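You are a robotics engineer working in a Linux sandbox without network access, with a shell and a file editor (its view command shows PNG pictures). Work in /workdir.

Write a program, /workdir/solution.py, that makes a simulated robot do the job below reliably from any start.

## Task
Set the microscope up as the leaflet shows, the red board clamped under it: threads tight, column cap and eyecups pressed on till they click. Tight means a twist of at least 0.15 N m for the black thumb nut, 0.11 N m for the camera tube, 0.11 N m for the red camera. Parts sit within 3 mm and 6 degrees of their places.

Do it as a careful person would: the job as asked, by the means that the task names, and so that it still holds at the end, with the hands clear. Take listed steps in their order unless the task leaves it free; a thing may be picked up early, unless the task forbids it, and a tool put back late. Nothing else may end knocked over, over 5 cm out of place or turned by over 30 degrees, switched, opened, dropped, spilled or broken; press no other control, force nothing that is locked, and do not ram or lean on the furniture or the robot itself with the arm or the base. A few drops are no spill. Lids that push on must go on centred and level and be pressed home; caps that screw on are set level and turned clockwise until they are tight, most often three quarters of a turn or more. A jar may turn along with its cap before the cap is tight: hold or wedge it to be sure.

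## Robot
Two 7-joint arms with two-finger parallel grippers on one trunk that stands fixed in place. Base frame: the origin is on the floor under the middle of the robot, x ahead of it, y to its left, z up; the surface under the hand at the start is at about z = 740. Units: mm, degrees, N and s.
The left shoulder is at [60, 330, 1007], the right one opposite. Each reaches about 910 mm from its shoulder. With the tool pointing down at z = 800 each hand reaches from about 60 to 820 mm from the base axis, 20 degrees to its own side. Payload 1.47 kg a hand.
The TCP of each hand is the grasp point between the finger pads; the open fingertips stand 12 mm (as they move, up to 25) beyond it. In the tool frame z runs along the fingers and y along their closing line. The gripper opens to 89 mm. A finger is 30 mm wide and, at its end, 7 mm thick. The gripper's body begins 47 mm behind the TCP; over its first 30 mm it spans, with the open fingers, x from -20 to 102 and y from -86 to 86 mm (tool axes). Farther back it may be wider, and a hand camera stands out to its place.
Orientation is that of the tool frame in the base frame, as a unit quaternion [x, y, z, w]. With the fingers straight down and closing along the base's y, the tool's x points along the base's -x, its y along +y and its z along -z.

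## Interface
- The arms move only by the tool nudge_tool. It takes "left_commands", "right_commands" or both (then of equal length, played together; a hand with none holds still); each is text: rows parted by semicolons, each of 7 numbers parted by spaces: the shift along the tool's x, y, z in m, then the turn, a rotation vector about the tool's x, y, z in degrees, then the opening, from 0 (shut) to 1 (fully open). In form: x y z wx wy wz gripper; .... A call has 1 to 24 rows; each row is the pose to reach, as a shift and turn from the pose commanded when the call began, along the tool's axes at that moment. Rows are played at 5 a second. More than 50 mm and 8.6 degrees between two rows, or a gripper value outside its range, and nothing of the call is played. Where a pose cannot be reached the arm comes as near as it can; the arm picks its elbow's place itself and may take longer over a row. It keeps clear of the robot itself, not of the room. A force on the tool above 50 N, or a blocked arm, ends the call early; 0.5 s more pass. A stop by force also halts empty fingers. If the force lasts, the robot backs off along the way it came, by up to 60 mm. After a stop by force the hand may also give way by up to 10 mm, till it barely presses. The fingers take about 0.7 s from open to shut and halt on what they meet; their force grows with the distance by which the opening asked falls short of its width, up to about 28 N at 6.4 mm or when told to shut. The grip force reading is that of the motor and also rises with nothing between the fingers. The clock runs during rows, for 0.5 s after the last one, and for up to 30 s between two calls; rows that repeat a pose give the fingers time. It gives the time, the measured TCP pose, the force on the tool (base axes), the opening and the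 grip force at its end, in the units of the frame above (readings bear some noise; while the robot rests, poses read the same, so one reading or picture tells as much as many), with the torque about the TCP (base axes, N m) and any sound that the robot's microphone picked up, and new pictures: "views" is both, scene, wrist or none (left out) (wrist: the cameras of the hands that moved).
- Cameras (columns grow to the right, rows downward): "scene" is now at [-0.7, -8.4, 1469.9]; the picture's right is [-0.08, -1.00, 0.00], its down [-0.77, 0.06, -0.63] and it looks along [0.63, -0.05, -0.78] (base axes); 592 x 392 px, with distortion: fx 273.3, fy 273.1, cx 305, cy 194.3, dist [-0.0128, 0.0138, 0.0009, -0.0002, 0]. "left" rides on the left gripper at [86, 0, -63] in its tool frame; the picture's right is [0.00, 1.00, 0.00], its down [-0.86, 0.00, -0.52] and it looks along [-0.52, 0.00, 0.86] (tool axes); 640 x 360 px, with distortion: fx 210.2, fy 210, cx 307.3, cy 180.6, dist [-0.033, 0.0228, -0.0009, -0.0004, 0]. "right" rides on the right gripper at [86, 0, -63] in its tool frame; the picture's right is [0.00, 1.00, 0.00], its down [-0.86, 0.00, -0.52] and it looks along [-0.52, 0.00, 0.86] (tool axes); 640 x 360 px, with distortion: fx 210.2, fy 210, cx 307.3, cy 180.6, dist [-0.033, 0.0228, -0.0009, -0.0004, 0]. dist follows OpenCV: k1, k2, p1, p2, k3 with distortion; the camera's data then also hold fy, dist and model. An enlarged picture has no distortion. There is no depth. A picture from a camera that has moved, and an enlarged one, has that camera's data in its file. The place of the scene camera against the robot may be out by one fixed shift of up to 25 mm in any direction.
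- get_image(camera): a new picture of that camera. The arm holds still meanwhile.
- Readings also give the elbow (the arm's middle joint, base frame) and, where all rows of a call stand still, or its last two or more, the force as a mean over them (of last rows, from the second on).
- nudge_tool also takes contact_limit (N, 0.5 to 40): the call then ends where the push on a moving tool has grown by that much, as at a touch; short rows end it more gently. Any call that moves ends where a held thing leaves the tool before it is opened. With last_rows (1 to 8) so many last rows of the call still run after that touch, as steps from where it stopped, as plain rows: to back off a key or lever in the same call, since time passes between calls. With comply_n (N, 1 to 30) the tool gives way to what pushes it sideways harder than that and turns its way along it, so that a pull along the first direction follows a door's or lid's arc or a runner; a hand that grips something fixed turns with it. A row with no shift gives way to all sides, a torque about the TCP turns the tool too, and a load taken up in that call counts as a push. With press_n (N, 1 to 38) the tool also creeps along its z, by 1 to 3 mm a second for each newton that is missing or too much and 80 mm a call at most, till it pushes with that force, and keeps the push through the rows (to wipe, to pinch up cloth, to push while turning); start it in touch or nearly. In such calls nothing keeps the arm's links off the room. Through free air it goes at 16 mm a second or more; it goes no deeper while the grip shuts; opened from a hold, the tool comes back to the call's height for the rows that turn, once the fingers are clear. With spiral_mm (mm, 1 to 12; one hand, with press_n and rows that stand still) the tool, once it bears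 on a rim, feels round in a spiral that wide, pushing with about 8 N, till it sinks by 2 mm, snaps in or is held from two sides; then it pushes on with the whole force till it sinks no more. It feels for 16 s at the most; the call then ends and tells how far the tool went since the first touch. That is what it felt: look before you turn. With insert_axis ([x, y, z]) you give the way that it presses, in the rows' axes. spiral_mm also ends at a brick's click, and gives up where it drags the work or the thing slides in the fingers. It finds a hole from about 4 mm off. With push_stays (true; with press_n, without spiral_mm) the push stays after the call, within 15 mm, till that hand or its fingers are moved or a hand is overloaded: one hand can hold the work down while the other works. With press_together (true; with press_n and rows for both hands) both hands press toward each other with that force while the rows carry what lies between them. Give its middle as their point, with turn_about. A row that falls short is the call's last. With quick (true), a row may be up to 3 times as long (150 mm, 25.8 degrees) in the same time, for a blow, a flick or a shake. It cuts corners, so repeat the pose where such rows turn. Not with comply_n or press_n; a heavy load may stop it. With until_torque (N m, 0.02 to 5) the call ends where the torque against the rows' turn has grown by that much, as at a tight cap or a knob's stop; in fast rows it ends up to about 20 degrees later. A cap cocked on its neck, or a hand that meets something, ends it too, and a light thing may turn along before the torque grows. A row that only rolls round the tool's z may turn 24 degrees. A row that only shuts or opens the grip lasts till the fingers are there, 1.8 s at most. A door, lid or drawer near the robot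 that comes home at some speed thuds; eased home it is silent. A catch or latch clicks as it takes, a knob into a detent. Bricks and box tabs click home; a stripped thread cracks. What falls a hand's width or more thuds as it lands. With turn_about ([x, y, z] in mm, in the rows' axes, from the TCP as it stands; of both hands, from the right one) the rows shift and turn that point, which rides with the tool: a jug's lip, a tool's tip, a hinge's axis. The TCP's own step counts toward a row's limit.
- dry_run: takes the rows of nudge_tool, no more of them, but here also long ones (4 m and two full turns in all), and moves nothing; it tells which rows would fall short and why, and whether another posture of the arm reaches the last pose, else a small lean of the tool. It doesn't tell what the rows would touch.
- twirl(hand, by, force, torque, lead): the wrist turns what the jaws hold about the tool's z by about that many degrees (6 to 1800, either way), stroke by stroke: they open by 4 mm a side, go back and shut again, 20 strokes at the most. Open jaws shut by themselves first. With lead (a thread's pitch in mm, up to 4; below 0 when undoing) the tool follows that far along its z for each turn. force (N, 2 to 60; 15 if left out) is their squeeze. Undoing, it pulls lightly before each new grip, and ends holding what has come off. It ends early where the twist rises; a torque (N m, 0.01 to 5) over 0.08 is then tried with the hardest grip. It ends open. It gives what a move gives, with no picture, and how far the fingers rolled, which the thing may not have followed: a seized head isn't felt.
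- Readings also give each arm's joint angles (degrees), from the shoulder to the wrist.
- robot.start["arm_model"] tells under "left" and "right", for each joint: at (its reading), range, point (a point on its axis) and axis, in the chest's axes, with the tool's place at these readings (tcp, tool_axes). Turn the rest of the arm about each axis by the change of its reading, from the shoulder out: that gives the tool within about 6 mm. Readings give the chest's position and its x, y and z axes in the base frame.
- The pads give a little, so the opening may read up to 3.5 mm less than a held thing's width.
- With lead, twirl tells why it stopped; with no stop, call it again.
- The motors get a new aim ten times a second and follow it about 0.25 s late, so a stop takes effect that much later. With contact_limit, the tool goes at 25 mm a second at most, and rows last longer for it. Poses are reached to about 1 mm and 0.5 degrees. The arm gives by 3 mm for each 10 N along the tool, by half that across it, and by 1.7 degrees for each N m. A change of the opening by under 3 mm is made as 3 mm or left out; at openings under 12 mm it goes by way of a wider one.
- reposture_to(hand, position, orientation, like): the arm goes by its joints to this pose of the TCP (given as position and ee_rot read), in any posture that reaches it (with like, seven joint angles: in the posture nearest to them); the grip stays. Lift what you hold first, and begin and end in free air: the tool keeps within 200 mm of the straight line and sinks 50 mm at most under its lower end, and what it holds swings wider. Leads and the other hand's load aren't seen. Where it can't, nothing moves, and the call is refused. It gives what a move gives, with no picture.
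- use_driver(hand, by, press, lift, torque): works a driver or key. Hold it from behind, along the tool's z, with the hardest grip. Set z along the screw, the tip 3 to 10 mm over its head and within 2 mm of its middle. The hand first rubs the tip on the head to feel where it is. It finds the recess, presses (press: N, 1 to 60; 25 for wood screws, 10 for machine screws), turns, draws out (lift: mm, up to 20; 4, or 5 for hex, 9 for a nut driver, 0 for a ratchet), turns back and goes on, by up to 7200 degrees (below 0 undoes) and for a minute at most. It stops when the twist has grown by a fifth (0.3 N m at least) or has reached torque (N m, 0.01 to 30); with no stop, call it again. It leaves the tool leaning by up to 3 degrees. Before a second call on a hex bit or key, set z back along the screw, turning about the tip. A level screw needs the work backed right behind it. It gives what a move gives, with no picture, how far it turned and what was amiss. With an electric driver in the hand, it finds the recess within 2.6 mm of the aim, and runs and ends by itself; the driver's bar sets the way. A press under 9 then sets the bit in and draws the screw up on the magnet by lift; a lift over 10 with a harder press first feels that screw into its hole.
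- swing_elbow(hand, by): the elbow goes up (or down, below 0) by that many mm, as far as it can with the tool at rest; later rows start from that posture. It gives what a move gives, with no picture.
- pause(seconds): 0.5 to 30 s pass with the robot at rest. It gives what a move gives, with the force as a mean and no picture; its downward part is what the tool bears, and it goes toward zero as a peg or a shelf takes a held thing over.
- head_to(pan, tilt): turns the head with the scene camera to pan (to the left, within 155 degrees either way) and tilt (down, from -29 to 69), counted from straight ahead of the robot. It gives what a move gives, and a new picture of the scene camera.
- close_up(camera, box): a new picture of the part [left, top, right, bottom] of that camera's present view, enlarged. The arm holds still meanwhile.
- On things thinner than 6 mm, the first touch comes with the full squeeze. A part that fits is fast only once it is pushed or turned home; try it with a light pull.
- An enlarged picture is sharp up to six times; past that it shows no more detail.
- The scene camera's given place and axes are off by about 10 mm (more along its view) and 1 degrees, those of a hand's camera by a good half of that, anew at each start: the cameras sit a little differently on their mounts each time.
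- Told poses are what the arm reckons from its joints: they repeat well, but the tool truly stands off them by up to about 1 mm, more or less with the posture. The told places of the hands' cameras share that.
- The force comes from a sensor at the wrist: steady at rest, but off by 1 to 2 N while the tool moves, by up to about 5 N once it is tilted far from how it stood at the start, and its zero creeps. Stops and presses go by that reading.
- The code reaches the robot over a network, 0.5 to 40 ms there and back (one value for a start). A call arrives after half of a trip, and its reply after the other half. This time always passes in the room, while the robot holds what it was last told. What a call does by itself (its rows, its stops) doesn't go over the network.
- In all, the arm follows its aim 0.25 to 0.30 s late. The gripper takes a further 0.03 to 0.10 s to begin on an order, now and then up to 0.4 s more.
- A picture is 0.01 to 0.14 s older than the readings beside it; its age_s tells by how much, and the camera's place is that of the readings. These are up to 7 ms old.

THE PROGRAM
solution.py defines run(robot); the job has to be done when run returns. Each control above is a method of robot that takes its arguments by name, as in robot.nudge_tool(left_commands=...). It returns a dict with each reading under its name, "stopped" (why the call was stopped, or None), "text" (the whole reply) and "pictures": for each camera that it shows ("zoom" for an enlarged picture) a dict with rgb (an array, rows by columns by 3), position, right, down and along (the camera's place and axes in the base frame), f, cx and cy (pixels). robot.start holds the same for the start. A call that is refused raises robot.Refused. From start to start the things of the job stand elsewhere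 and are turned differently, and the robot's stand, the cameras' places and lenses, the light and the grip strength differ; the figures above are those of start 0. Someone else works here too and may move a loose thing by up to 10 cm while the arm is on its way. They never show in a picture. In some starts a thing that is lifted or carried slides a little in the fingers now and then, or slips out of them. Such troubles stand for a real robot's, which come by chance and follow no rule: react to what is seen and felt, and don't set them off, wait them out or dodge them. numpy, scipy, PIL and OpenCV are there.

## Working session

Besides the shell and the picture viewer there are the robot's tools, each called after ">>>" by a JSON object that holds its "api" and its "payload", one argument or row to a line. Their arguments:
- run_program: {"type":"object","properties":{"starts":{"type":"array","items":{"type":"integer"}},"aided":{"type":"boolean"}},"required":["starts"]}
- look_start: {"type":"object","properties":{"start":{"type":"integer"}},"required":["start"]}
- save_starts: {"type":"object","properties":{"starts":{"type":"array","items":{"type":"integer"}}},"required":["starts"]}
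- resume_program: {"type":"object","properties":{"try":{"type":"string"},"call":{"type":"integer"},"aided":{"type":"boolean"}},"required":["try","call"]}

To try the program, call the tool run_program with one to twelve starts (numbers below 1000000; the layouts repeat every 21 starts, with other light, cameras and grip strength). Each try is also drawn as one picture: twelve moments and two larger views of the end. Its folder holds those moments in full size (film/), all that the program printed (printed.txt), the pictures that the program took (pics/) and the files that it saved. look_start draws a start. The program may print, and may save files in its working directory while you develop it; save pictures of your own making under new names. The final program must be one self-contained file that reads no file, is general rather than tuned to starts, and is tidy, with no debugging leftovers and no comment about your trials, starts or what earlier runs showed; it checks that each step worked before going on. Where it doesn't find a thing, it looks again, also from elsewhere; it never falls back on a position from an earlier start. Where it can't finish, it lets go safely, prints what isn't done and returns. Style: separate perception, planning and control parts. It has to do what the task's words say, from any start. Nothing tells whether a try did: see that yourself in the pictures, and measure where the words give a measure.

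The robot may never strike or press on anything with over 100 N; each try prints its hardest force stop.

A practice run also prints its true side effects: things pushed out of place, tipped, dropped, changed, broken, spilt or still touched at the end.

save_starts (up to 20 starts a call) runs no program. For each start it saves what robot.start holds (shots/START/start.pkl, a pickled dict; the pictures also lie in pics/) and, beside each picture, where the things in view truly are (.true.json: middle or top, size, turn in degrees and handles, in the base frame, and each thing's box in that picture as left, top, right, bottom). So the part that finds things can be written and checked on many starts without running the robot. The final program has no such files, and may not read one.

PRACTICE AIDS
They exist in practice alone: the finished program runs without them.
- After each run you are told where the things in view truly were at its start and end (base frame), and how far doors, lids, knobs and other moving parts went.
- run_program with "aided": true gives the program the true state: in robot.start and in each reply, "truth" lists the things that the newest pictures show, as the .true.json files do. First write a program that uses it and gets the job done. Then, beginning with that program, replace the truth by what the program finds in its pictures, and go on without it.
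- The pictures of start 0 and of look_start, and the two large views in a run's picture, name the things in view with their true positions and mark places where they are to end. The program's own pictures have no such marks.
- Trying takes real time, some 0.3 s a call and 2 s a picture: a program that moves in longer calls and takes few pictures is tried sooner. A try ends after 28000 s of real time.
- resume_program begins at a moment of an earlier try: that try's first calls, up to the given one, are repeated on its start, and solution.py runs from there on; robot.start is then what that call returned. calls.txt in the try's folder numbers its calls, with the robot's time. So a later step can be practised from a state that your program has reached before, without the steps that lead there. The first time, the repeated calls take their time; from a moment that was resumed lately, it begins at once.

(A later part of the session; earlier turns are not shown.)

```bash
cd /workdir; cat src/30_views.py src/40_search.py
```

```text
# =====================================================================================
# Perception: pictures, and the fit of a shape's edges to them
# =====================================================================================

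class Camera:
    """A hand's camera. Its offset (base axes) and its mount correct the place that it is told to have."""

    SIZE = np.array([640, 360])

    def __init__(self, picture, tool):
        self.focal, self.middle = picture['f'], np.array([picture['cx'], picture['cy']])
        self.offset = (tool @ HAND_CAMERA)[:3, 3] - picture['position']
        self.mount, self.table_colour = pose(), None

    def box_round(self, points):
        """The part of its picture that shows these points of the tool's frame."""
        local = carry(inverse(HAND_CAMERA @ self.mount), points)
        pixels = (self.middle + self.focal * local[:, :2] / np.maximum(local[:, 2:], 20)).clip(0, self.SIZE)
        half = np.clip((np.ptp(pixels, axis=0) / self.SIZE).max(), 1 / 6, 0.9) * self.SIZE / 2
        middle = ((pixels.min(axis=0) + pixels.max(axis=0)) / 2).clip(half, self.SIZE - half)
        return [*(middle - half), *(middle + half)]


@lru_cache(maxsize=50)
def fingers_at(width):
    return Shape(finger_solids(width), 2.0)


class View:
    """An enlarged picture from a hand whose fingers, at this opening, cover a part of it."""

    def __init__(self, picture, camera, width):
        self.rgb, self.camera, self.mount = picture['rgb'], camera, camera.mount
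        self.focal, self.middle = picture['f'], np.array([picture['cx'], picture['cy']])
        axes = np.array([picture['right'], picture['down'], picture['along']], float).T
        self.told = pose(picture['position'] + camera.offset, Rotation.from_matrix(axes).as_matrix())
        self.tool = self.told @ inverse(HAND_CAMERA)
        self.size, self.cover = np.array(self.rgb.shape[1::-1]), [Body(fingers_at(width), self.tool)]

    def uncovered(self):
        view = copy(self)
        view.cover = []
        return view

    @property
    def frame(self):
        return self.told @ self.mount

    @property
    def eye(self):
        return self.frame[:3, 3]

    def project(self, points):
        local = carry(inverse(self.frame), points)
        return self.middle + self.focal * local[..., :2] / np.maximum(local[..., 2:], 1.0)

    def rays(self, pixels):
        local = np.c_[(pixels - self.middle) / self.focal, np.ones(len(pixels))]
        return local @ self.frame[:3, :3].T

    def holds(self, pixels, border=2):
        return np.all((pixels >= border) & (pixels <= self.size - 1 - border), axis=-1)

    def pixel_size(self, point):
        return carry(inverse(self.frame), point)[..., 2] / self.focal

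    @cached_property
    def slopes(self):
        tone = cv2.GaussianBlur(np.sqrt(self.rgb.astype(np.float32) + 6), (0, 0), 0.9)
        red, green, blue = cv2.split(tone)
        tone = cv2.merge([(red + green + blue) / 3, 0.8 * (red - blue), 0.8 * (red - green)])
        return [cv2.Sobel(tone, cv2.CV_32F, dx, 1 - dx, scale=1 / 8) for dx in (1, 0)]

    def steps_across(self, pixels, normals, reach):
        """Offset and strength of the colour step at each pixel along each normal, and the rise in brightness."""
        offsets = np.arange(-reach - 1, reach + 2, dtype=np.float32)
        tangents = normals[:, ::-1] * (-1, 1)
        slopes = [0, 0]
        for side, axis in product((-1.5, 0, 1.5), (0, 1)):
            at = ((pixels + side * tangents)[:, None] + offsets[:, None] * normals[:, None]).astype(np.float32)
            slopes[axis] += cv2.remap(self.slopes[axis], at, None, cv2.INTER_LINEAR) / 3
        rise, along = (slopes[0] * d[:, :1, None] + slopes[1] * d[:, 1:, None] for d in (normals, tangents))
        across, along = np.linalg.norm(rise, axis=2), np.linalg.norm(along, axis=2)
        before, here, after = across[:, :-2], across[:, 1:-1], across[:, 2:]
        strength = np.where((here >= before) & (here > after), here - 1.5 * along[:, 1:-1], 0).clip(min=0)
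        exact = offsets[1:-1] + 0.5 * (before - after) / np.minimum(before - 2 * here + after, -1e-6)
        return exact, strength, rise[:, 1:-1, 0]


def visible_edges(body, view, others=()):
    """Indices, places, tangents and outward normals of the edge points in view, and which are contours."""
    rows = body.shape.edges
    point, first, second, radius = rows[:, :3], rows[:, 3:6], rows[:, 6:9], rows[:, 9]
    sight = unit(carry(inverse(body.frame), view.eye) - point)
    facing = np.array([np.sum(first * sight, axis=1), np.sum(second * sight, axis=1)])
    contour = facing[0] * facing[1] < 0
    crease = (facing.min(axis=0) > 0.15) & (radius < 1.6)
    mix = np.where(contour, np.abs(facing[::-1]), 1.0)
    out = unit(first * mix[0][:, None] + second * mix[1][:, None])
    tangent = np.cross(first, second)
    local = point + radius[:, None] * out
    keep = np.flatnonzero((contour | crease) & (np.abs(np.sum(tangent * sight, axis=1)) < 0.93))
    keep = keep[view.holds(view.project(carry(body.frame, local[keep])), 4)]
    clear = local + 0.5 * out
    keep = keep[body.shape.distance(clear[keep]) > 0.02]
    for other in (body, *others, *view.cover):
        keep = keep[~other.hides(carry(body.frame, clear[keep]), view.eye)]
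    return keep, local[keep], tangent[keep], out[keep], contour[keep]


class EdgeMatch:
    """The colour steps of one view that lie near a body's visible edges."""

    FAINT, CLEAR = 0.035, 0.25

    def __init__(self, body, view, reach, others=()):
        self.body, self.view = body, view
        self.index, self.local, tangents, outward, self.contour = visible_edges(body, view, others)
        self.scale = view.pixel_size(body.centre)
        if not len(self.local):
            return
        self.pixels, along, out = (view.project(carry(body.frame, self.local + 0.2 * way))
                                   for way in (0, tangents, outward))
        self.normals = unit(along - self.pixels)[:, ::-1] * (1, -1)
        self.normals[np.sum(self.normals * (out - self.pixels), axis=1) < 0] *= -1
        offsets, strength, rise = view.steps_across(self.pixels, self.normals, int(np.clip(reach / self.scale, 3, 60)))
        dark = body.shape.edges[self.index, 10:] > 0
        strength[dark & np.where(self.contour[:, None], rise < -0.15, np.abs(rise) > 0.6)] = 0
        best = np.argsort(-strength, axis=1)[:, :5]
        self.offsets, strength = (np.take_along_axis(a, best, 1) for a in (offsets, strength))
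        self.trust = np.clip((strength - self.FAINT) / (self.CLEAR - self.FAINT), 0, 1) ** 0.5

    def misfit(self, tolerance):
        """Offset (pixels) of the likeliest step from each edge point as it now projects, and its weight."""
        went = np.einsum('ij,ij->i', self.view.project(carry(self.body.frame, self.local)) - self.pixels, self.normals)
        offsets = self.offsets - went[:, None]
        weights = self.trust * np.exp(-0.5 * (offsets / max(tolerance / self.scale, 0.7)) ** 2)
        best = weights.argmax(axis=1)[:, None]
        return np.take_along_axis(offsets, best, 1)[:, 0], np.take_along_axis(weights, best, 1)[:, 0]

    def agreement(self, went, tolerance):
        """How many edge points would lie on steps, for each row of distances (pixels) that they might go."""
        misses = (self.offsets - went[..., None]).astype(np.float32) / np.float32(max(tolerance / self.scale, 0.7))
        return (self.trust * np.exp(-0.5 * misses ** 2)).max(axis=2).sum(axis=1)

    def leverage(self, frame):
        """Pixels that each edge point moves for a unit twist of the body about the frame."""
        camera = self.view.frame
        points = carry(self.body.frame, self.local)
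        seen = carry(inverse(camera), points)
        lean = -np.einsum('ij,ij->i', self.normals, seen[:, :2]) / seen[:, 2]
        pull = np.c_[self.normals, lean] * self.view.focal / seen[:, 2:] @ camera[:3, :3].T @ frame[:3, :3]
        return np.c_[pull, np.radians(np.cross(carry(inverse(frame), points), pull))]


COARSE_TO_FINE = ((6.0, 2.5), (3.0, 1.2), (1.6, 0.6), (1.0, 0.3))


class Unknown:
    """A frame that a fit may change: it is expected to stay within a spread (mm, degrees) about a pivot."""

    def __init__(self, spread, pivot):
        self.weight, self.pivot, self.went = 1 / np.square(spread), pivot, np.zeros(6)


class FreeBody(Unknown):
    def __init__(self, bodies, spread, pivot=None):
        super().__init__(spread, pose(bodies[0].centre) if pivot is None else pivot)
        self.bodies = bodies

    def leverage(self, match):
        return match.leverage(self.pivot) * (match.body in self.bodies)

    def move(self, twist):
        for body in self.bodies:
            body.frame = self.pivot @ frame_of(twist) @ inverse(self.pivot) @ body.frame
        self.pivot = moved(self.pivot, self.pivot[:3, :3] @ twist[:3])


class FreeMount(Unknown):
    def __init__(self, mount):
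        super().__init__((5, 5, 5, 0.4, 0.4, 0.4), mount)
        self.went = twist_of(mount)

    def leverage(self, match):
        return -match.leverage(match.view.frame) * (match.view.mount is self.pivot)

    def move(self, twist):
        self.pivot[:] = self.pivot @ frame_of(twist)


def edge_matches(sightings, reach, others):
    shown = list({body: None for body, _ in sightings}) + list(others)
    matches = [EdgeMatch(body, view, reach, [other for other in shown if other is not body]) for body, view in sightings]
    return [match for match in matches if len(match.local)]


def fit_edges(sightings, unknowns, others=(), stages=COARSE_TO_FINE):
    """Changes the unknowns till the edges of each (body, view) lie on colour steps; gives the share that do."""
    weight = np.concatenate([unknown.weight for unknown in unknowns])
    support = []
    for reach, tolerance in stages:
        matches = edge_matches(sightings, reach, others)
        for _ in range(3):
            normal, support = np.diag(weight), []
            pull = -weight * np.concatenate([unknown.went for unknown in unknowns])
            for match in matches:
                offsets, trust = match.misfit(tolerance)
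                leverage = np.hstack([unknown.leverage(match) for unknown in unknowns])
                weighted = leverage.T * trust / (4 * max(tolerance / match.scale, 1) ** 2)
                normal, pull = normal + weighted @ leverage, pull + weighted @ offsets
                support += list(trust)
            for unknown, twist in zip(unknowns, np.linalg.solve(normal, pull).reshape(-1, 6)):
                unknown.move(twist)
                unknown.went += twist
    return np.sum(support) / max(len(support), 20)


def scout_edges(bodies, views, spread, others, pivot=None):
    """Like fit_edges for bodies that move as one, but first tries many places, so as not to take a wrong edge."""
    sightings, free = list(product(bodies, views)), FreeBody(bodies, spread, pivot)
    matches, chance = edge_matches(sightings, 3 * max(spread[:3]), others), np.random.default_rng(0)
    best = np.zeros((1, 6))
    for share, tolerance, count in ((1, 1.0, 700), (0.35, 0.7, 14), (0.15, 0.5, 10), (0.07, 0.35, 6)):
        tries = np.r_[best, best.repeat(count, axis=0) + chance.normal(size=(len(best) * count, 6)) * share * spread]
        score = sum(match.agreement(tries @ free.leverage(match).T, tolerance) for match in matches)
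        best = tries[np.argsort(-(score + 1) * (1 - 0.01 * np.square(tries) @ free.weight))[:30]]
    free.move(best[0])
    free.went += best[0]
    return fit_edges(sightings, [free], others, COARSE_TO_FINE[2:] + COARSE_TO_FINE[3:])
# =====================================================================================
# Perception: finding things by their paints
# =====================================================================================

# For each paint: its ranges of brightness, blueness and redness, measured from the table's colour.
PAINTS = {
    'table': ((-0.60, 0.60), (-0.10, 0.08), (-0.15, 0.15)),
    'dark': ((-9.00, -0.58), (-0.15, 0.60), (-0.25, 0.30)),
    'gloss': ((-9.00, -0.33), (0.20, 0.50), (-0.25, 0.30)),
    'pale': ((-0.65, 2.00), (0.06, 0.28), (-0.15, 0.20)),
    'metal': ((-0.80, 2.00), (-0.10, 0.40), (-0.15, 0.20)),
    'grey': ((-0.70, 0.30), (0.25, 0.45), (-0.10, 0.20)),
    'glass': ((-0.90, 0.30), (0.36, 0.90), (-0.10, 0.25)),
    'red': ((-1.60, 0.40), (-1.50, 0.10), (0.35, 9.00)),
    'blue': ((-1.60, 0.50), (0.70, 9.00), (-0.50, 0.50)),
    'print': ((-9.00, 1.00), (0.07, 0.30), (-0.15, 0.20))}
PAINT_BLUR = (0.2, 0.06, 0.1)


def tones(rgb, table_colour):
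    red, green, blue = np.moveaxis(np.log(rgb / table_colour + 0.05), -1, 0)
    brightness = (red + green + blue) / 3
    return np.array([brightness, blue - red - 0.1 * brightness.clip(min=-0.3), red + blue - 2 * green], np.float32)


def table_colour_of(views):
    """The commonest colour of the table's level in the middle of the robot's reach."""
    grid = np.array(list(product(range(430, 830, 10), range(-500, 500, 10), [TABLE])))
    colours = []
    for view in views:
        pixels = view.project(grid)
        columns, rows = pixels[view.holds(pixels)].astype(int).T
        colours.append(cv2.blur(view.rgb, (5, 5))[rows, columns])
    colours = np.vstack(colours).astype(float)
    warmth = np.log((colours[:, 0] + 5) / (colours[:, 2] + 5))
    bright = colours.mean(axis=1) > 0.75 * np.percentile(colours.mean(axis=1), 60)
    near = np.abs(warmth - np.percentile(warmth[bright], 75)) < 0.06
    return np.median(colours[bright & near], axis=0)


class Evidence:
    """How well each paint fits each pixel of a view, and how well what has been found explains it."""

    SHRINK = 2

    def __init__(self, view, outline=None):
        self.view = view
        small = cv2.resize(view.rgb, tuple(view.size // self.SHRINK), interpolation=cv2.INTER_AREA)
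        self.tones = tones(cv2.GaussianBlur(small.astype(np.float32), (0, 0), 0.5), view.camera.table_colour)
        self.tones[0] -= self.usual(0, self.match('table'), 40)
        self.fits = np.array([self.match(paint) for paint in PAINTS])
        self.explained, self.tray = np.maximum(self.backdrop('table'), 0.3), self.backdrop('grey')
        self.fit('metal')[:] *= 0.85 - 0.3 * self.explained
        self.fit('dark')[:] = np.maximum(self.fit('dark'), 0.9 * self.fit('gloss'))
        self.depth = np.full(self.explained.shape, np.inf, np.float32)
        self.depth[[0, -1]] = self.depth[:, [0, -1]] = 0
        if outline is not None:
            self.explained[~self.patch(outline)] = 1.0
        for body in view.cover:
            self.explain(body)

    def match(self, paint):
        return np.prod([np.clip(np.minimum(tone - low, high - tone) / blur + 0.5, 0, 1)
                        for tone, (low, high), blur in zip(self.tones, PAINTS[paint], PAINT_BLUR)], axis=0)

    def usual(self, index, weight, reach):
        """The weighted mean of one tone round each pixel."""
        def smooth(image):
            return cv2.blur(cv2.blur(image, (reach, reach)), (reach, reach))
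< truncated lines 302-325 >
...ry(inverse(self.view.frame), corners)[:, 2]
            if depths.max() < 10:
                continue
            inside = self.patch(corners)
            around = cv2.dilate(inside.astype(np.uint8), np.ones((5, 5), np.uint8)) > 0
            fit = {'print': 1.0 - 0.4 * self.fit('dark'), 'grey': self.tray}.get(solid.paint, self.fit(solid.paint))
            self.explained[around] = np.maximum(self.explained, fit)[around]
            if not solid.bore or solid.high - solid.low > 2 * solid.bore:
                self.depth[inside] = np.minimum(self.depth[inside], depths.max())

    def gains(self, probe, frames):
        """Area (mm2) by which the probe at each frame explains more of the view, and its area in view."""
        gain, area = np.zeros((2, len(frames)))
        view, (height, width) = self.view, self.explained.shape
        into = inverse(view.frame)
        centres = frames[:, :3, :3] @ probe.centre + frames[:, :3, 3]
        depths = carry(into, centres)[:, 2]
        border = -0.7 * probe.radius * view.focal / np.maximum(depths, 1)[:, None]
        shown = np.flatnonzero(view.holds(view.project(centres), border) & (depths > 20))
        lens = np.array([[view.focal, 0, view.middle[0] + 0.5], [0, view.focal, view.middle[1] + 0.5], [0, 0, 1]])
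        lens[:2] /= self.SHRINK
        for chunk in np.array_split(shown, len(shown) * len(probe.paints) // 100000 + 1):
            column, row, depth = ((lens @ into[:3] @ frames[chunk]).astype(np.float32) @ probe.points).swapaxes(0, 1)
            depth = np.maximum(depth, 1)
            pixel = ((row / depth).clip(0, height - 1).astype(np.int32) * width
                     + (column / depth).clip(0, width - 1).astype(np.int32))
            sight = np.einsum('nij,ni->nj', frames[chunk, :3, :3], view.eye - centres[chunk])
            weight, front = probe.weights[(sight @ Probe.SIGHTS.T).argmax(axis=1)], self.depth.take(pixel)
            better = self.fits.take(pixel + probe.paints * (height * width)) - self.explained.take(pixel)
            gain[chunk] = np.sum(weight * better * (depth < front), axis=1)
            area[chunk] = np.sum(weight * (front > 0), axis=1)
        return gain, area


class Probe:
    """A sample of a shape's surface, with the area that each point shows toward each side."""

    SIGHTS = unit([(np.cos(2.4 * k) * np.sqrt(1 - z * z), np.sin(2.4 * k) * np.sqrt(1 - z * z), z)
                   for k, z in enumerate(np.linspace(-0.99, 0.99, 120))])

    def __init__(self, shape, count):
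        points, normals, paints = shape.skin
        names, totals = np.unique(paints, return_counts=True)
        quotas = np.minimum(np.ceil(count * np.sqrt(totals) / np.sqrt(totals).sum()), totals).astype(int)
        chosen = np.concatenate([self.spread(np.flatnonzero(paints == name), points + 3 * normals, quota)
                                 for name, quota in zip(names, quotas)])
        points, normals = points[chosen], normals[chosen]
        areas = np.repeat(totals / quotas, quotas) * shape.spacing ** 2
        facing = (self.SIGHTS @ normals.T).clip(min=0)
        for sight, row in zip(self.SIGHTS, facing):
            row[row > 0] *= ~shape.hides((points + 0.5 * normals)[row > 0], shape.centre + 1e4 * sight)
        self.weights = (facing * areas).astype(np.float32)
        self.points = np.c_[points, np.ones(len(points))].T.astype(np.float32)
        self.paints = np.array([list(PAINTS).index(paint) for paint in paints[chosen]], np.int32)
        self.centre, self.radius = shape.centre, shape.radius

    @staticmethod
    def spread(indices, points, count):
        """Some of the indices whose points lie far apart."""
        chosen, distance = [], np.full(len(indices), np.inf)
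        for _ in range(count):
            chosen.append(indices[distance.argmax()])
            distance = np.minimum(distance, np.linalg.norm(points[indices] - points[chosen[-1]], axis=1))
        return chosen

    def score(self, frames, evidence):
        """For each frame: the area newly explained in a typical view, and its share of the area shown."""
        gain, area = np.sum([item.gains(self, frames) for item in evidence], axis=0)
        whole = self.weights.sum(axis=1).mean()
        share = gain / (area + 0.7 * whole)
        return share * whole, share


probe_of = lru_cache(maxsize=None)(Probe)


def climb(shape, frame, evidence, spread, settle=None, axes=np.eye(3), points=400):
    """The frame, searched round the given one within the spread, at which the shape explains most pixels."""
    probe, chance = probe_of(shape, points), np.random.default_rng(0)
    middle, scatter = np.zeros(6), np.diag(np.array(spread, float))
    evidence = [item for item in evidence if item.gains(probe, frame[None])[1][0] > 0]
    for _ in range(10):
        steps = chance.normal(size=(80, len(scatter))) @ scatter
        twists = middle + steps * (np.arange(80) > 0)[:, None]
        frames = np.tile(frame, (len(twists), 1, 1))
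        frames[:, :3, :3] = Rotation.from_rotvec(twists[:, 3:] @ axes.T, degrees=True).as_matrix() @ frame[:3, :3]
        centres = carry(frame, shape.centre) + twists[:, :3] @ axes.T
        frames[:, :3, 3] = centres - frames[:, :3, :3] @ shape.centre
        if settle:
            lowest = (frames[:, 2, :3] @ shape.hull.T).min(axis=1) + frames[:, 2, 3]
            frames[:, 2, 3] += lowest.clip(*settle) - lowest
        pixels = np.zeros(len(frames))
        for item in evidence:
            pixels += item.gains(probe, frames)[0] / item.view.pixel_size(centres) ** 2
        best = np.argsort(-pixels)[:12]
        scatter = np.vstack([0.5 * np.linalg.qr(scatter, mode='r'), (twists[best] - middle) / 4])
        middle = twists[best[:6]].mean(axis=0)
    return frames[best[0]]


def sweep(kind, rest, evidence, outline, others, count):
    """A few distinct places inside the outline at which a thing of this kind may lie in this attitude."""
    def scatter(yaws, spots):
        frames = np.array([turn(Z, yaw) @ rest for yaw in yaws]).repeat(len(spots), axis=0)
        frames[:, :3, 3] += np.tile(spots, (len(yaws), 1))
        return frames

    step = np.clip(kind.shape.radius / 7, 4, 14)
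    low, high = outline.min(axis=0), outline.max(axis=0)
    spots = np.array(list(product(*(np.arange(low[k], high[k], step) for k in (0, 1)), np.add(TABLE, kind.perches))))
    spots = spots[inside(outline, spots) > 5]
    for other in others:
        spots[other.distance(spots * (1, 1, 0) + (TABLE + DECK - 3) * Z) < 0, 2] = TABLE + DECK + 3
        spots = spots[other.distance(spots + 12 * Z) > 0]
    span = 360 / kind.symmetry if abs(rest[2, 2]) > 0.99 else 360
    yaws = np.arange(0, span, 12 if span > 15 else 15) if kind.loose else np.arange(-30, 31, 6)
    rough = probe_of(kind.shape, 40).score(scatter(yaws[::5], spots), evidence)[0]
    rough = np.where(rough == 0, -np.inf, rough).reshape(-1, len(spots)).max(axis=0)
    frames = scatter(yaws, spots[np.argsort(-rough)[:250]])
    scores = probe_of(kind.shape, 200).score(frames, evidence)[0]
    centres = frames[:, :3, :3] @ kind.shape.centre + frames[:, :3, 3]
    turns = np.array(kind.turns)[:, :3, :3]
    chosen = []
    while len(chosen) < count and scores.max() > -np.inf:
        best = scores.argmax()
        chosen.append(frames[best])
        alike = np.einsum('nij,kij->nk', frames[:, :3, :3], frames[best, :3, :3] @ turns).max(axis=1) > 2.4
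        scores[alike & (np.linalg.norm(centres - centres[best], axis=1) < 5 * step)] = -np.inf
    return chosen


@dataclass
class Guess:
    thing: Thing
    gain: float = 0.0
    share: float = 0.0
    support: float = 0.0
    poise: float = 1.0

    LIKELY, FAIR, SURE, CLEAR = 0.2, 0.28, 0.38, 0.5

    def weigh(self, evidence):
        (self.gain,), (self.share,) = probe_of(self.thing.shape, 400).score(self.thing.frame[None], evidence)
        return self

    def prop(self, others):
        """Discounts a guess that is out of balance, the more if it has nothing to lean on."""
        points = carry(self.thing.frame, probe_of(self.thing.shape, 200).points[:3].T)
        near = [other for other in others if np.linalg.norm(other.centre - points[0]) < other.shape.radius + 150]
        leans = any(other.distance(points).min() < 4 for other in near)
        self.poise = np.interp(self.thing.kind.unrest(self.thing.frame), (3, 8), (1, 0.9 if leans else 0.5))
        return self

    @property
    def odds(self):
        return self.poise * (1 - 0.2 * min(self.thing.kind.oddness(self.thing.frame) / 30, 1))

    @property
    def merit(self):
        return self.gain * max(self.support - 0.1, 0.01) * self.odds


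def views_of(body, evidence, most=4):
    """The views that show the body largest and nearest to their middle."""
    def worth(view):
        off = np.abs(view.project(body.centre) / view.size - 0.5).max()
        return (1.2 - off) / view.pixel_size(body.centre)
    views = [item.view for item in evidence if item.gains(probe_of(body.shape, 50), body.frame[None])[1][0] > 0]
    return sorted(views, key=worth, reverse=True)[:most]


def variants(kind, frame, evidence, tipped):
    """Guesses near the frame that suit the paints: with its tilt, a little off it and, if asked, far off it."""
    if not kind.loose:
        level = TABLE + kind.shape.hull[:, 2].min()
        return [Guess(Thing(kind, climb(kind.shape, frame, evidence, (9, 9, 0, 0, 0, 4), (level, level))))]
    middle, lowest = pose(carry(frame, kind.shape.centre)), carry(frame, kind.shape.hull)[:, 2].min()
    starts = [(frame, 0), (frame, 14)]
    starts += [(middle @ turn(turn(Z, side)[:3, 0], 35) @ inverse(middle) @ frame, 10) for side in range(0, 360, 60) if tipped]
    return [Guess(Thing(kind, climb(kind.shape, start, evidence, (3, 3, 3, tilt, tilt, 7), (TABLE, max(TABLE + 15, lowest + 12)))))
            for start, tilt in starts]


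def best_of(guesses, evidence, others):
    """Fits the edges of each guess, and gives the one that suits the views best."""
    for guess in guesses:
        thing = guess.thing
        slack = (3, 3, 2, 4, 4, 8) if thing.kind.loose else (8, 8, 0.5, 0.1, 0.1, 4)
        sightings = [(thing, view) for view in views_of(thing, evidence)]
        guess.support = fit_edges(sightings, [FreeBody([thing], slack)], others, COARSE_TO_FINE[thing.kind.loose:])
        thing.frame = thing.kind.righted(thing.frame)
        guess.weigh(evidence).prop(others)
    return max(guesses, key=lambda guess: guess.merit)


def best_guess(kind, evidence, outline, others, thorough):
    """The place that suits a thing of this kind best, by its paints and then by its edges."""
    guesses = [Guess(Thing(kind, pose()))]
    for rest in kind.rests:
        usual = kind.oddness(rest) < 5
        if usual or thorough:
            frames = sweep(kind, rest, evidence, outline, others, (4, 10)[thorough] if usual else 1)
            for rank, frame in enumerate(frames):
                guesses += variants(kind, frame, evidence, thorough and usual and rank < 2)
    guesses.sort(key=lambda guess: -guess.weigh(evidence).gain * guess.odds)
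    least = guesses[0].gain * (0 if thorough else 0.5)
    return best_of([guess for guess in guesses[:30 if thorough else 6] if guess.gain >= least], evidence, others)


def find_things(kinds, evidence, outline, known=()):
    """Finds one thing for each of the kinds where it can, those that explain most first."""
    wanted, found, guesses, doubtful = list(kinds), [], {}, set()
    hopes = dict.fromkeys(wanted, np.inf)
    while wanted:
        kind = max(wanted, key=lambda kind: guesses[kind].merit if kind in guesses else 0.6 * hopes[kind])
        guess = guesses.pop(kind, None)
        if guess and guess.support < Guess.SURE and kind.loose and kind not in doubtful:
            doubtful.add(kind)
        elif guess:
            wanted.remove(kind)
            if guess.share > 0.02 and guess.support > Guess.LIKELY:
                found.append(guess)
                for item in evidence:
                    item.explain(guess.thing)
                guesses = {kind: other for kind, other in guesses.items()
                           if other.weigh(evidence).gain >= hopes[kind] - 0.25 * abs(hopes[kind])}
        else:
            others = [*known, *(item.thing for item in found)]
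            guesses[kind] = best_guess(kind, evidence, outline, others, kind in doubtful)
            hopes[kind] = guesses[kind].gain
    return found


def table_outline(evidence):
    """Points all round the part of the table that the views show."""
    xs, ys = np.arange(250, 1200, 5.0), np.arange(-1000, 1000, 5.0)
    grid = np.stack(np.broadcast_arrays(xs[:, None], ys, TABLE), axis=-1)
    seen = np.zeros(grid.shape[:2], np.uint8)
    for item in evidence:
        pixels = (item.view.project(grid) / item.SHRINK).astype(np.float32)
        seen |= cv2.remap(item.fit('table'), pixels, None, cv2.INTER_NEAREST) > 0.8
    seen = cv2.morphologyEx(seen, cv2.MORPH_OPEN, np.ones((5, 5), np.uint8))
    _, labels = cv2.connectedComponents(cv2.morphologyEx(seen, cv2.MORPH_CLOSE, np.ones((3, 3), np.uint8)))
    top = grid[labels == np.bincount(labels[seen > 0]).argmax()]
    return top[ConvexHull(top[:, :2]).vertices]


def calibrate_mount(views):
    """Sets the mount of the views so that the fingers appear where they are; gives the share of edges that agree."""
    mount, told, fingers = views[0].mount, views[0].told, views[0].cover[0]
    views = [view.uncovered() for view in views]
    shifts = np.array(list(product(np.arange(-13, 13.5), np.arange(-13, 13.5), np.arange(-20, 21, 1.5))), np.float32)
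    mount[:], contrast = pose(), np.zeros(len(shifts))
    for view in views:
        dark = cv2.GaussianBlur(Evidence(view).fit('dark'), (0, 0), 1.5)
        _, points, _, outward, _ = visible_edges(fingers, view)
        points, outward = carry(fingers.frame, points), outward @ fingers.frame[:3, :3].T
        free = ~fingers.hides(view.eye + 3 * (points + 0.6 * outward - view.eye), view.eye)
        for side in SIDES:
            local = carry(inverse(told), (points - 0.8 * side * outward)[free]).astype(np.float32) - shifts[:, None]
            pixels = (view.middle + view.focal * local[..., :2] / local[..., 2:]) / Evidence.SHRINK
            contrast += side * cv2.remap(dark, pixels.astype(np.float32), None, cv2.INTER_LINEAR,
                                         borderMode=cv2.BORDER_REPLICATE).sum(axis=1)
    tries = []
    for depth, first in product((0, -1.5, 1.5, -3, 3), (0, 1)):
        level = np.flatnonzero(shifts[:, 2] == np.clip(shifts[contrast.argmax(), 2] + depth, -20, 19))
        mount[:] = pose(shifts[level[contrast[level].argmax()]])
        stages = ((2.0, 0.8), (1.2, 0.4), (0.8, 0.2), (0.6, 0.1))[first:]
        tries.append((fit_edges([(fingers, view) for view in views], [FreeMount(mount)], (), stages), mount.copy()))
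    support, mount[:] = max(tries, key=lambda item: item[0])
    return support
```

```bash
cd /workdir; cat src/45_scene.py
```

```text
# =====================================================================================
# Perception: what is known of the table, kept up to date by close looks
# =====================================================================================

FIXTURES = [kind for kind in KINDS.values() if not kind.loose]


class Scene:
    def __init__(self):
        self.things, self.placed, self.sighted, self.outline = [], {}, set(), None

    def others(self, *things):
        return [thing for thing in self.things if thing not in things]

    def loose(self, kind):
        return [thing for thing in self.things if thing.kind is kind and thing not in self.placed.values()]

    def evidence(self, views, explained):
        evidence = [Evidence(view, self.outline) for view in views]
        for item, body in product(evidence, explained):
            item.explain(body)
        return evidence

    def find_fixtures(self, views, finger_views):
        """Finds the table and what stands fixed on it, and with their help how the cameras sit."""
        cameras = {view.camera for view in views}
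        for camera in cameras:
            camera.table_colour = table_colour_of([view for view in views if view.camera is camera])
            calibrate_mount([view for view in finger_views if view.camera is camera])
        self.outline = table_outline(self.evidence(views, ()))
        evidence = self.evidence(views, ())
        self.things = [guess.thing for guess in find_things(FIXTURES, evidence, self.outline)]
        self.placed = {thing.kind.name: thing for thing in self.things if thing.kind.name == 'base'}
        flat = [thing for thing in self.things if thing.kind.name != 'leaflet']
        sightings = [(thing, view) for thing in flat for view in views_of(thing, evidence, len(views))]
        sightings += [(view.cover[0], view.uncovered()) for view in finger_views]
        unknowns = [FreeMount(camera.mount) for camera in cameras]
        unknowns += [FreeBody([thing], (8, 8, 0.5, 0.1, 0.1, 3)) for thing in flat]
        fit_edges(sightings, unknowns, stages=COARSE_TO_FINE + COARSE_TO_FINE[-1:])

    def find_loose(self, kinds, views):
        """Keeps the loose things that are still where they were and seeks the rest; tells whether all are sure."""
        fixed = [thing for thing in self.things if not thing.kind.loose or thing in self.placed.values()]
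        evidence, missing, kept, unsure = self.evidence(views, fixed), list(kinds), [], []
        for thing in self.others(*fixed):
            guess = best_of([Guess(Thing(thing.kind, thing.frame))], evidence, self.others(thing))
            still = thing.kind.apart(thing.frame, guess.thing.frame)[0] < 4
            if still and guess.support * guess.poise > Guess.SURE and guess.share > 0.1:
                kept.append(thing)
                missing.remove(thing.kind)
            else:
                unsure.append(replace(guess, thing=thing))
        for item, thing in product(evidence, kept):
            item.explain(thing)
        found = find_things(missing, evidence, self.outline, fixed + kept)
        for guess in found:
            self.settle(guess.thing, guess.thing.centre + Z)
        elsewhere = [old for old in unsure if all(
            new.thing.kind is not old.thing.kind or old.thing.kind.apart(old.thing.frame, new.thing.frame)[0] > 12
            for new in found)]
        ranked = [(guess.support, guess.thing) for guess in found]
        ranked += [(max(old.support * old.poise, Guess.SURE * (old.thing in self.sighted)), old.thing) for old in elsewhere]
        doubts = 0
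        for support, thing in sorted(ranked, key=lambda item: -item[0]):
            if thing.kind in missing:
                missing.remove(thing.kind)
                kept.append(thing)
                doubts += support < Guess.SURE
        self.things = fixed + kept
        return not missing and not doubts

    def settle(self, thing, eye):
        """Takes a thing that is seen nearly in a stable attitude, or nearly on a top, to be so; gives its slack."""
        slack = np.array([1.5, 1.5, 1.5, 2, 2, 2.0])
        if thing.kind.unrest(thing.frame) < 3:
            thing.frame, slack[3:5] = thing.kind.levelled(thing.frame), 0.01
        corners = carry(thing.frame, thing.shape.hull)
        foot = corners[corners[:, 2] < corners[:, 2].min() + 0.3].mean(axis=0)
        fixtures = [other for other in self.things if not other.kind.loose]
        tops = [top for top in TOPS if all(other.distance([[*foot[:2], top + 4]])[0] > -1.5 for other in fixtures)]
        rise = min((top - corners[:, 2].min() for top in tops), key=abs, default=np.inf)
        if -3.5 < rise < 6:
            sight = unit(eye - thing.centre)
            thing.frame, slack[2] = moved(thing.frame, sight * rise / max(sight[2], 0.5)), 0.05
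        return slack

    def refit(self, thing, views):
        """Fits a lying thing to close views; tells whether it is there."""
        def worth(guess):
            return guess.support * guess.poise

        kind, others, guesses = thing.kind, self.others(thing), []
        evidence = self.evidence(views, others)
        for frame in [thing.frame, kind.levelled(thing.frame)][:1 + (kind.unrest(thing.frame) > 1.5)]:
            trial = Thing(kind, frame)
            support = scout_edges([trial], views, np.array([2.5, 2.5, 1.5, 1.5, 1.5, 3]), others)
            guesses.append(Guess(trial, support=support).weigh(evidence).prop(others))
        guess = max(guesses, key=worth)
        if worth(guess) < Guess.CLEAR:
            rivals = variants(kind, thing.frame, evidence, True)
            best_of(rivals, evidence, others)
            guess = max([guess, *(rival for rival in rivals if worth(rival) > 1.15 * worth(guess))], key=worth)
        if guess.support < (Guess.FAIR if guess.share > 0.02 else Guess.CLEAR):
            return False
        thing.frame = kind.righted(guess.thing.frame)
        scout_edges([thing], views[-1:], self.settle(thing, views[-1].eye), others)
        self.sighted.add(thing)
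        return True

    def refit_held(self, thing, view):
        """Fits a thing between the pads, where it can only have slid or turned; tells whether it is seen."""
        tool, others, expected, best = view.tool, self.others(thing), thing.frame, 0.0
        for scale, slide in ((1, 0), (2.5, 0), (1, 4), (1, 10)):
            trial = Thing(thing.kind, expected)
            if slide:
                spread = (slide, 0, slide, 0, 2 * slide, 0)
                trial.frame = climb(trial.shape, trial.frame, self.evidence([view], others), spread, axes=tool[:3, :3])
            spread = np.array([2 * scale, 0.3, scale, 0.3, 2 * scale, 0.3])
            support = scout_edges([trial], [view], spread, others, tool)
            if support > max(1.2 * best, Guess.SURE if slide else Guess.LIKELY):
                best, thing.frame = support, trial.frame
            if best > Guess.CLEAR:
                break
        return best > 0

    def refit_stand(self, views):
        """Fits what has been set up so far, as a whole; tells whether it is there."""
        stand = list(self.placed.values())
        base = stand[0].frame
        upright = shift(*base[:2, 3], TABLE) @ turn(Z, heading(base[:3, 0])) @ inverse(base)
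        expected, best = [upright @ thing.frame for thing in stand], 0.0
        for scale in (1, 3, 8):
            trials = [Thing(thing.kind, frame) for thing, frame in zip(stand, expected)]
            spread = np.array([2 * scale, 2 * scale, 0.1, 0.02, 0.02, 0.7 * scale])
            support = scout_edges(trials, views, spread, self.others(*stand))
            if support > max(1.2 * best, Guess.LIKELY):
                best = support
                for thing, trial in zip(stand, trials):
                    thing.frame = trial.frame
            if best > Guess.SURE:
                break
        return best > 0

    def refit_placed(self, things, views, play):
        """Fits a thing on the microscope, with those that it bears, within its play (mm; across, along its z)."""
        spread = np.array([play[0], play[0], play[1], 1.2 * play[0], 1.2 * play[0], 1.5 * play[0]])
        return scout_edges(things, views, spread, self.others(*things), things[0].frame @ pose(things[0].shape.centre))
```

```bash
cd /workdir; sed -n 1,330p src/50_plan.py
```

```text
# =====================================================================================
# Planning: the leaflet's steps, and where each thing can be held
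# =====================================================================================

@dataclass(eq=False)
class Step:
    """A thing of this kind goes to a seat on an earlier one, guided over the last mm of its way down.

    It is let go the drop above its seat, or pressed by fingertips that far apart, or turned on a thread till tight.
    """
    name: str
    kind: str
    parent: str
    seat: np.ndarray
    guided: float
    drop: float = 0.0
    press: float = 0.0
    lead: float = 0.0
    twist: float = 0.0


def pair(kind, parent, seats, guided, **more):
    return [Step(f'{side} {kind}', kind, parent.format(side), seat, guided, **more)
            for side, seat in zip(('left', 'right'), seats)]


STEPS = [
    Step('holder', 'holder', 'base', shift(z=DECK), 5),
    Step('board', 'board', 'holder', shift(z=14), 2, drop=3.2),
    *pair('clamp', 'holder', [shift(0, STUD_Y * side, 15.8) for side in SIDES], 15.5, drop=4),
    *pair('nut', 'holder', [shift(0, STUD_Y * side, 23.8) for side in SIDES], 11, lead=1, twist=0.15),
    Step('sleeve', 'sleeve', 'base', shift(COLUMN_X, 0, 30), COLUMN_TOP - 30),
    Step('arm', 'arm', 'base', shift(COLUMN_X, 0, 140), COLUMN_TOP - 140),
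    Step('cap', 'cap', 'base', shift(COLUMN_X, 0, COLUMN_TOP - 11), 11, press=14),
    Step('zoom', 'zoom', 'arm', shift(-COLUMN_X, 0, -18), 49),
    Step('head', 'head', 'zoom', shift(z=88.5), 19),
    *pair('eyepiece', 'head', [mouth @ shift(z=-20) for mouth in MOUTHS], 20),
    *pair('eyecup', '{} eyepiece', [shift(z=42)] * 2, 6, press=25),
    Step('tube', 'tube', 'head', PORT, 7, lead=1.8, twist=0.11),
    Step('camera', 'camera', 'tube', shift(z=35), 7, lead=1.8, twist=0.11),
    *pair('lamp', 'base', [shift(0, SOCKET_Y * side, DECK) @ turn(Z, -90 * side) for side in SIDES], 16)]


def family(name):
    """The name of a step's thing, and those of all that it bears."""
    return [name, *(member for step in STEPS if step.parent == name for member in family(step.name))]


@dataclass
class Pinch:
    """Two opposite sides: the point between them, the line across, and how far past it the fingertips may go."""
    middle: tuple
    headings: tuple
    width: float
    depths: tuple
    cost: float = 0.0
    steepest: float = 180.0
    firm: bool = True
    slants: tuple = (0,)


def makeshift(middle, headings, width, depths):
    """A pinch that is good enough only to move a thing to a better place."""
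    return Pinch(middle, headings, width, depths, 5, 60, False)


def by_ends(length, depths):
    return Pinch((0, 0, length / 2), (90,), length, depths, 5, 30, False, (90, -90))


ALL_ROUND = tuple(range(0, 180, 30))
PINCHES = {
    'holder': [Pinch((0, 0, 9), (0,), 52, (6.5, 3.5)),
               *(makeshift((0, STUD_Y * side, 28), ALL_ROUND, 6, (8,)) for side in SIDES)],
    'board': [Pinch((0, 0, 1), (0,), 34, (3.2,), steepest=0), makeshift((0, 0, 1), (0,), 34, (3.2, 0.2)),
              makeshift((0, 0, 1), (90,), 62, (2.7, 0.2))],
    'clamp': [Pinch((0, 0, 6), (90,), 34, (4.5,), steepest=10), Pinch((0, 0, 6), (0,), 16, (4.5,), steepest=10),
              makeshift((0, 0, 6), (90,), 34, (4.5, 3)), makeshift((0, 0, 6), (0,), 16, (4.5, 3))],
    'nut': [Pinch((0, 0, 8.5), (0,), 24, (6, 4.8, 3.5)), makeshift((0, 0, 8.5), (0,), 24, (1.5,)), by_ends(13, (8, 5))],
    'sleeve': [Pinch((0, 0, 98), (0,), 38, (18, 12, 7)), Pinch((0, 0, 65), (0,), 38, (14, 8), 1),
               makeshift((0, 0, 100), (45,), 53, (14, 8))],
    'arm': [Pinch((-6, 0, 45), (90,), 52, (14, 9)), Pinch((0, 0, 46), (0,), 52, (12, 7)),
            makeshift((0, 0, 48), (45, 135), 73, (12,))],
    'cap': [Pinch((0, 0, 8.5), (0,), 34, (6.5, 5, 3.5)), makeshift((0, 0, 8.5), (45,), 48, (6, 3.5)),
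            makeshift((0, 0, 8.5), (0,), 34, (0.5,)), by_ends(16, (10,))],
    'zoom': [Pinch((0, 0, 98), (0, 90), 46, (10, 7, 4)), Pinch((0, 0, 72), ALL_ROUND, 56.4, (14, 8), 0.5, 75),
             makeshift((0, 0, 99), (45, 135), 65, (10, 6))],
    'head': [Pinch((12, 0, 42), (90,), 54, (16, 11, 7)), makeshift((17.4, 0, 65), ALL_ROUND, 20, (2,)),
             makeshift((9, 0, 50), (30, 150), 72, (8,))],
    'eyepiece': [Pinch((0, 0, 34), (0,), 30, (11, 8, 5)), by_ends(48, (9, 5))],
    'eyecup': [Pinch((0, 0, 11), (0,), 35, (8, 6, 4)), makeshift((0, 0, 11), (0,), 35, (2,)), by_ends(14, (10, 6))],
    'tube': [Pinch((0, 0, 21), (0,), 29, (14, 10, 6)), by_ends(41.5, (9, 5)),
             Pinch((0, 0, 19), (90,), 47, (9, 5), 9, 150, False, (40, -40))],
    'camera': [Pinch((0, 0, 28), (0,), 46, (15, 10)), makeshift((0, 0, 30), (45,), 62, (12,))],
    'lamp': [Pinch((0, 0, 30), (0, 90), 24, (11, 8, 5)), makeshift((0, 0, 30), (45, 135), 33.5, (10, 6)),
             makeshift((0, 0, 62), ALL_ROUND, 6.6, (12,)), makeshift((25, 0, 80), (90,), 18, (12, 8))]}
LEANS = (0, *(side * lean for lean in (8, 15, 22, 28, 35, 42, 50, 60, 75, 90, 105, 120, 135, 150) for side in SIDES), 180)


@dataclass(eq=False)
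class Grasp:
    """The tool's frame in the frame of the thing that it holds."""
    tool: np.ndarray
    width: float
    cost: float
    firm: bool


@lru_cache(maxsize=None)
def grasps_of(kind):
    grasps, flips = [], (0, 180)[:1 + kind.symmetry % 2]
    for pinch in PINCHES[kind.name]:
        for across, flip, slant in product(pinch.headings, flips, pinch.slants):
            closing = pose(pinch.middle) @ turn(Z, across - 90 + flip) @ turn(X, slant)
            for lean, aside, depth in product(LEANS, (0, -8, 8), pinch.depths):
                if abs(lean) <= pinch.steepest:
                    tool = closing @ turn(Y, 180 + lean) @ shift(-aside, 0, depth - fingertip(pinch.width))
                    cost = min(abs(lean) / 25, 3) + 0.12 * (pinch.depths[0] - depth) + abs(aside) * (0.04 if lean else 0.2)
                    grasps.append(Grasp(tool, pinch.width, pinch.cost + cost, pinch.firm))
    return grasps


# =====================================================================================
# Planning: the reach of the arms and the room that they need
# =====================================================================================

DOWN = turn(Y, 180)


def beads(start, end, radius):
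    """Balls (rows of centre and radius) along a line."""
    count = int(np.linalg.norm(np.subtract(end, start)) / min(radius, 18)) + 2
    return np.c_[np.linspace(start, end, count), np.full(count, radius)]


@lru_cache(maxsize=200)
def hand_balls(width, spacing=5):
    """Balls that cover the gripper, its camera and the wrist, in the tool's frame."""
    rims = Shape(finger_solids(width), spacing).edges
    rows = [rims[rims[:, 9] == 0][:, [0, 1, 2, 9]],
            beads((91, -3, -68), (91, 3, -68), 19), beads((88, 0, -80), (33, 0, -118), 12),
            beads((-42, -10, -96), (-42, 10, -96), 20), beads((0, 0, -140), (0, 0, -180), 40),
            beads((0, 0, -200), (0, 0, -245), 44)]
    rows += [beads((x, radius - 54, z), (x, 54 - radius, z), radius)
             for x, z, radius in ((12, -57, 11), (-12, -57, 11), (0, -56, 10), (0, -80, 26), (0, -112, 35))]
    knuckle = [np.interp(width, (0, 22, 44, 67, WIDEST), values) for values in ((45, 56, 65, 74, 81), (-42, -48, -55, -63, -71))]
    tip, half = fingertip(width), width / 2
    for side in SIDES:
        rows += [beads((x, side * (half + 9), tip - 45), (x, side * 20, -76), 7) for x in (-9, 9)]
        bends = [(0, side * y, z) for y, z in ((half + 10, tip - 36), (half + 26, tip - 61), knuckle, (45, -91))]
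        rows += [beads(start, end, 9) for start, end in zip(bends, bends[1:])]
    return np.vstack(rows)


@lru_cache(maxsize=None)
def outer_balls(width):
    """Those of the hand's balls that a flat surface can touch first."""
    balls = hand_balls(width)
    return balls[np.unique((balls[:, :3] @ Probe.SIGHTS.T + balls[:, 3:]).argmax(axis=0))]


def shape_balls(shape, frame):
    """Balls that cover a shape at a frame."""
    points = probe_of(shape, 200).points[:3].T
    return np.c_[carry(frame, points), np.full(len(points), shape.radius / 25)]


def spread_balls(frames, balls):
    """The balls, given in a frame, at each of the frames."""
    centres = balls[:, :3] @ frames[:, :3, :3].swapaxes(1, 2) + frames[:, None, :3, 3]
    return np.concatenate([centres, np.broadcast_to(balls[:, 3:], (*centres.shape[:2], 1))], axis=2)


def clearance(balls, bodies, enough):
    """For each set of balls, its least distance from the bodies, up to what is enough."""
    least = np.full(balls.shape[:2], float(enough))
    centres, radii = balls[..., :3], balls[..., 3]
    low, high = (centres - balls[..., 3:]).min(axis=(0, 1)), (centres + balls[..., 3:]).max(axis=(0, 1))
    for body in bodies:
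        if np.linalg.norm(body.centre - body.centre.clip(low, high)) < body.shape.radius + enough:
            local = carry(inverse(body.frame), centres)
            outside = np.maximum(body.shape.hull.min(axis=0) - local, local - body.shape.hull.max(axis=0))
            near = outside.max(axis=2) < radii + enough
            least[near] = np.minimum(least[near], body.shape.distance(local[near]) - radii[near])
    return least.min(axis=1)


def headroom(balls):
    return (balls[..., 2] - balls[..., 3]).min(axis=-1) - TABLE


def excess(values, easy, limit):
    """A cost that grows from 0 at the easy value to 1 at the limit, and is infinite beyond."""
    share = np.maximum((np.asarray(values) - easy) / (limit - easy), 0)
    return np.where(share > 1, np.inf, share ** 2)


class Limb:
    """What one arm can reach with its elbow up and out. A state is a tool's position, lean and unwound yaw."""

    UPPER, FORE, FORE_BEND, TOOL, OFFSET, SWIVEL = 297.7, 351.2, np.radians(12.7), 246.8, 76.0, np.radians(30)

    def __init__(self, name, shoulder):
        self.name, self.shoulder, self.side = name, np.array(shoulder, float), np.sign(shoulder[1])
        self.home = shift(300, 480 * self.side, 1060) @ turn(Z, 60 * self.side) @ DOWN

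    def posture(self, frames):
        """The tool's root, the wrist, and the direction from there up the forearm."""
        along = frames[..., :3, 2]
        wrist = root = frames[..., :3, 3] - self.TOOL * along
        for _ in range(3):
            span = np.linalg.norm(self.shoulder - wrist, axis=-1, keepdims=True)
            back = (self.shoulder - wrist) / span
            level = unit(np.cross(back, Z))
            out = np.cos(self.SWIVEL) * np.cross(level, back) + np.sin(self.SWIVEL) * self.side * level
            cosine = (self.FORE ** 2 + span ** 2 - self.UPPER ** 2) / (2 * self.FORE * span)
            rise = np.arccos(cosine.clip(-1, 1)) + self.FORE_BEND
            forearm = np.cos(rise) * back + np.sin(rise) * out
            wrist = root + self.OFFSET * unit(forearm - along * np.sum(forearm * along, axis=-1, keepdims=True))
        return root, wrist, forearm

    def roll(self, frames):
        """The tool's yaw, and how far it has rolled from the place near the end of the last joint's range."""
        yaw = np.degrees(np.arctan2(-frames[..., 1, 0] - frames[..., 0, 1], frames[..., 1, 1] - frames[..., 0, 0]))
        reach = frames[..., :3, 3] - self.TOOL * frames[..., :3, 2] - self.shoulder
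        radial = np.degrees(np.arctan2(reach[..., 1], reach[..., 0]))
        roll = (self.side * (yaw - radial) + 45) % 360 - 45
        return radial + self.side * roll, roll

    def strain(self, frames):
        """A cost for each frame of the tool; infinite where the arm can't take it."""
        _, wrist, forearm = self.posture(frames)
        span, roll = np.linalg.norm(wrist - self.shoulder, axis=-1), self.roll(frames)[1]
        lean = np.degrees(np.arccos(-frames[..., 2, 2].clip(-1, 1)))
        straight = -np.sum(forearm * frames[..., :3, 2], axis=-1)
        return (3 * excess(span, 590, 640) + excess(-span, -330, -250) + 2 * excess(-roll, -5, 35)
                + 2 * excess(roll, 250, 300) + excess(straight, 0.9, 1.01) + 2 * excess(-straight, 0.5, 0.9)
                + 5 * excess(lean, 0, 90) + 12 * excess(lean, 48, 85)
                + excess(-self.side * wrist[..., 1], 0, 200))

    def balls(self, frames, held):
        """The balls of the hand, the wrist and the forearm at each frame, with more margin far from the TCP."""
        root, wrist, forearm = self.posture(frames)
        held = np.c_[held[:, :3], held[:, 3] + np.interp(np.linalg.norm(held[:, :3], axis=1), (55, 115), (0, 4))]
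        limb = [((root + wrist) / 2, 55)] + [(wrist + up * forearm, 68 + up / 14) for up in range(0, 281, 70)]
        limb = np.stack([np.c_[centres, np.full(len(frames), radius)] for centres, radius in limb], axis=1)
        return np.concatenate([spread_balls(frames, held), limb], axis=1)

    def state(self, frame):
        along = frame[:3, 2]
        return np.r_[frame[:3, 3], unit(np.cross(-Z, along))[:2] * angle_between(-Z, along), self.roll(frame)[0]]

    @staticmethod
    def frames(states):
        lean = Rotation.from_rotvec(states[:, 3:] * (1, 1, 0), degrees=True)
        frames = np.tile(pose(), (len(states), 1, 1))
        frames[:, :3, :3] = (lean * Rotation.from_rotvec(states[:, 3:] * Z, degrees=True)).as_matrix()
        frames[:, :3, 3] = states[:, :3]
        return frames @ DOWN

    def between(self, first, second, stride, swing):
        """Frames from one state to another, at most the stride (mm) and the swing (degrees) apart."""
        change = second - first
        count = int(max(np.linalg.norm(change[:3]) / stride, (np.linalg.norm(change[3:5]) + abs(change[5])) / swing))
        return self.frames(np.linspace(first, second, count + 2))


def cheapest_path(costs, revise):
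    """The cheapest nodes from node 0 to node 1, where revise tells what a link with a hopeful cost really costs."""
    while True:
        best, before = np.r_[0, np.full(len(costs) - 1, np.inf)], np.zeros(len(costs), int)
        changed = np.array([0])
        while len(changed):
            offers = best[changed, None] + costs[changed]
            better = np.flatnonzero(offers.min(axis=0) < np.minimum(best, best[1]))
            before[better], best[better] = changed[offers.argmin(axis=0)[better]], offers.min(axis=0)[better]
            changed = better
        if np.isinf(best[1]):
            return None
        path = [1]
        while path[0]:
            path.insert(0, before[path[0]])
        for link in reversed(list(zip(path, path[1:]))):
            cost = revise(*sorted(link))
            if cost > costs[link] + 1e-6:
                costs[link] = costs[link[::-1]] = cost
                break
        else:
            return path


def find_way(limb, start, end, held, bodies):
    """States from start to end that keep the arm and what it holds clear of the bodies, and high over the table."""
    ends = [limb.state(start), limb.state(end)]
    states = list(ends)
    for state, pull, rise in product(ends, (0, 0.3, 0.6, 1), (0, 50, 110, 190)):
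        front = np.array([450, 200 * limb.side, max(state[2], 930)])
        states.append(np.r_[state[:3] + pull * (front - state[:3]) + rise * Z, state[3:]])
        if pull == 1 or rise == 110:
            states.append(states[-1] * (1, 1, 1, 0, 0, 1))
    plain, chance = len(states), np.random.default_rng(0)
    states = np.r_[states, np.repeat(states, 5, axis=0) + chance.normal(size=(5 * plain, 6)) * (70, 90, 40, 12, 12, 30)]
    change = states[:, None] - states
    lengths = np.linalg.norm(change[..., :3], axis=2) + np.linalg.norm(change[..., 3:], axis=2) + 40
    at_ends = limb.balls(np.array([start, end]), held)
    room, lowest = clearance(at_ends, bodies, 20), min(25, headroom(at_ends).min() - 2)
    if room[1] < -3:
        return None

    def crowding(frames):
        balls = limb.balls(frames, held)
        away = np.linalg.norm(frames[:, None, :3, 3] - [start[:3, 3], end[:3, 3]], axis=2)
        least = np.minimum(10, (room - 2 + 0.08 * away).min(axis=1))
        return excess(-clearance(balls, bodies, 40), -40, -least), excess(-headroom(balls), -135, -lowest)

    @lru_cache(maxsize=None)
    def revise(first, second):
        frames = limb.between(states[first], states[second], 20, 10)
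        strain, roll = limb.strain(frames)[1:-1], limb.roll(frames)[1]
        if np.isinf(strain).any() or np.abs(np.diff(roll)).max() > 90:
            return np.inf
        near, low = crowding(frames)
        sideways = np.linalg.norm(change[first, second] * (1, 1, 0, 1, 1, 1)) + 1
        return lengths[first, second] * (1 + 8 * near.mean()) + 8 * sideways * low.mean() + 2 * strain.sum()

    for count in (plain, len(states)):
        frames = limb.frames(states[:count])
        free = np.isfinite(limb.strain(frames) + sum(crowding(frames))) | (np.arange(count) < 2)
```

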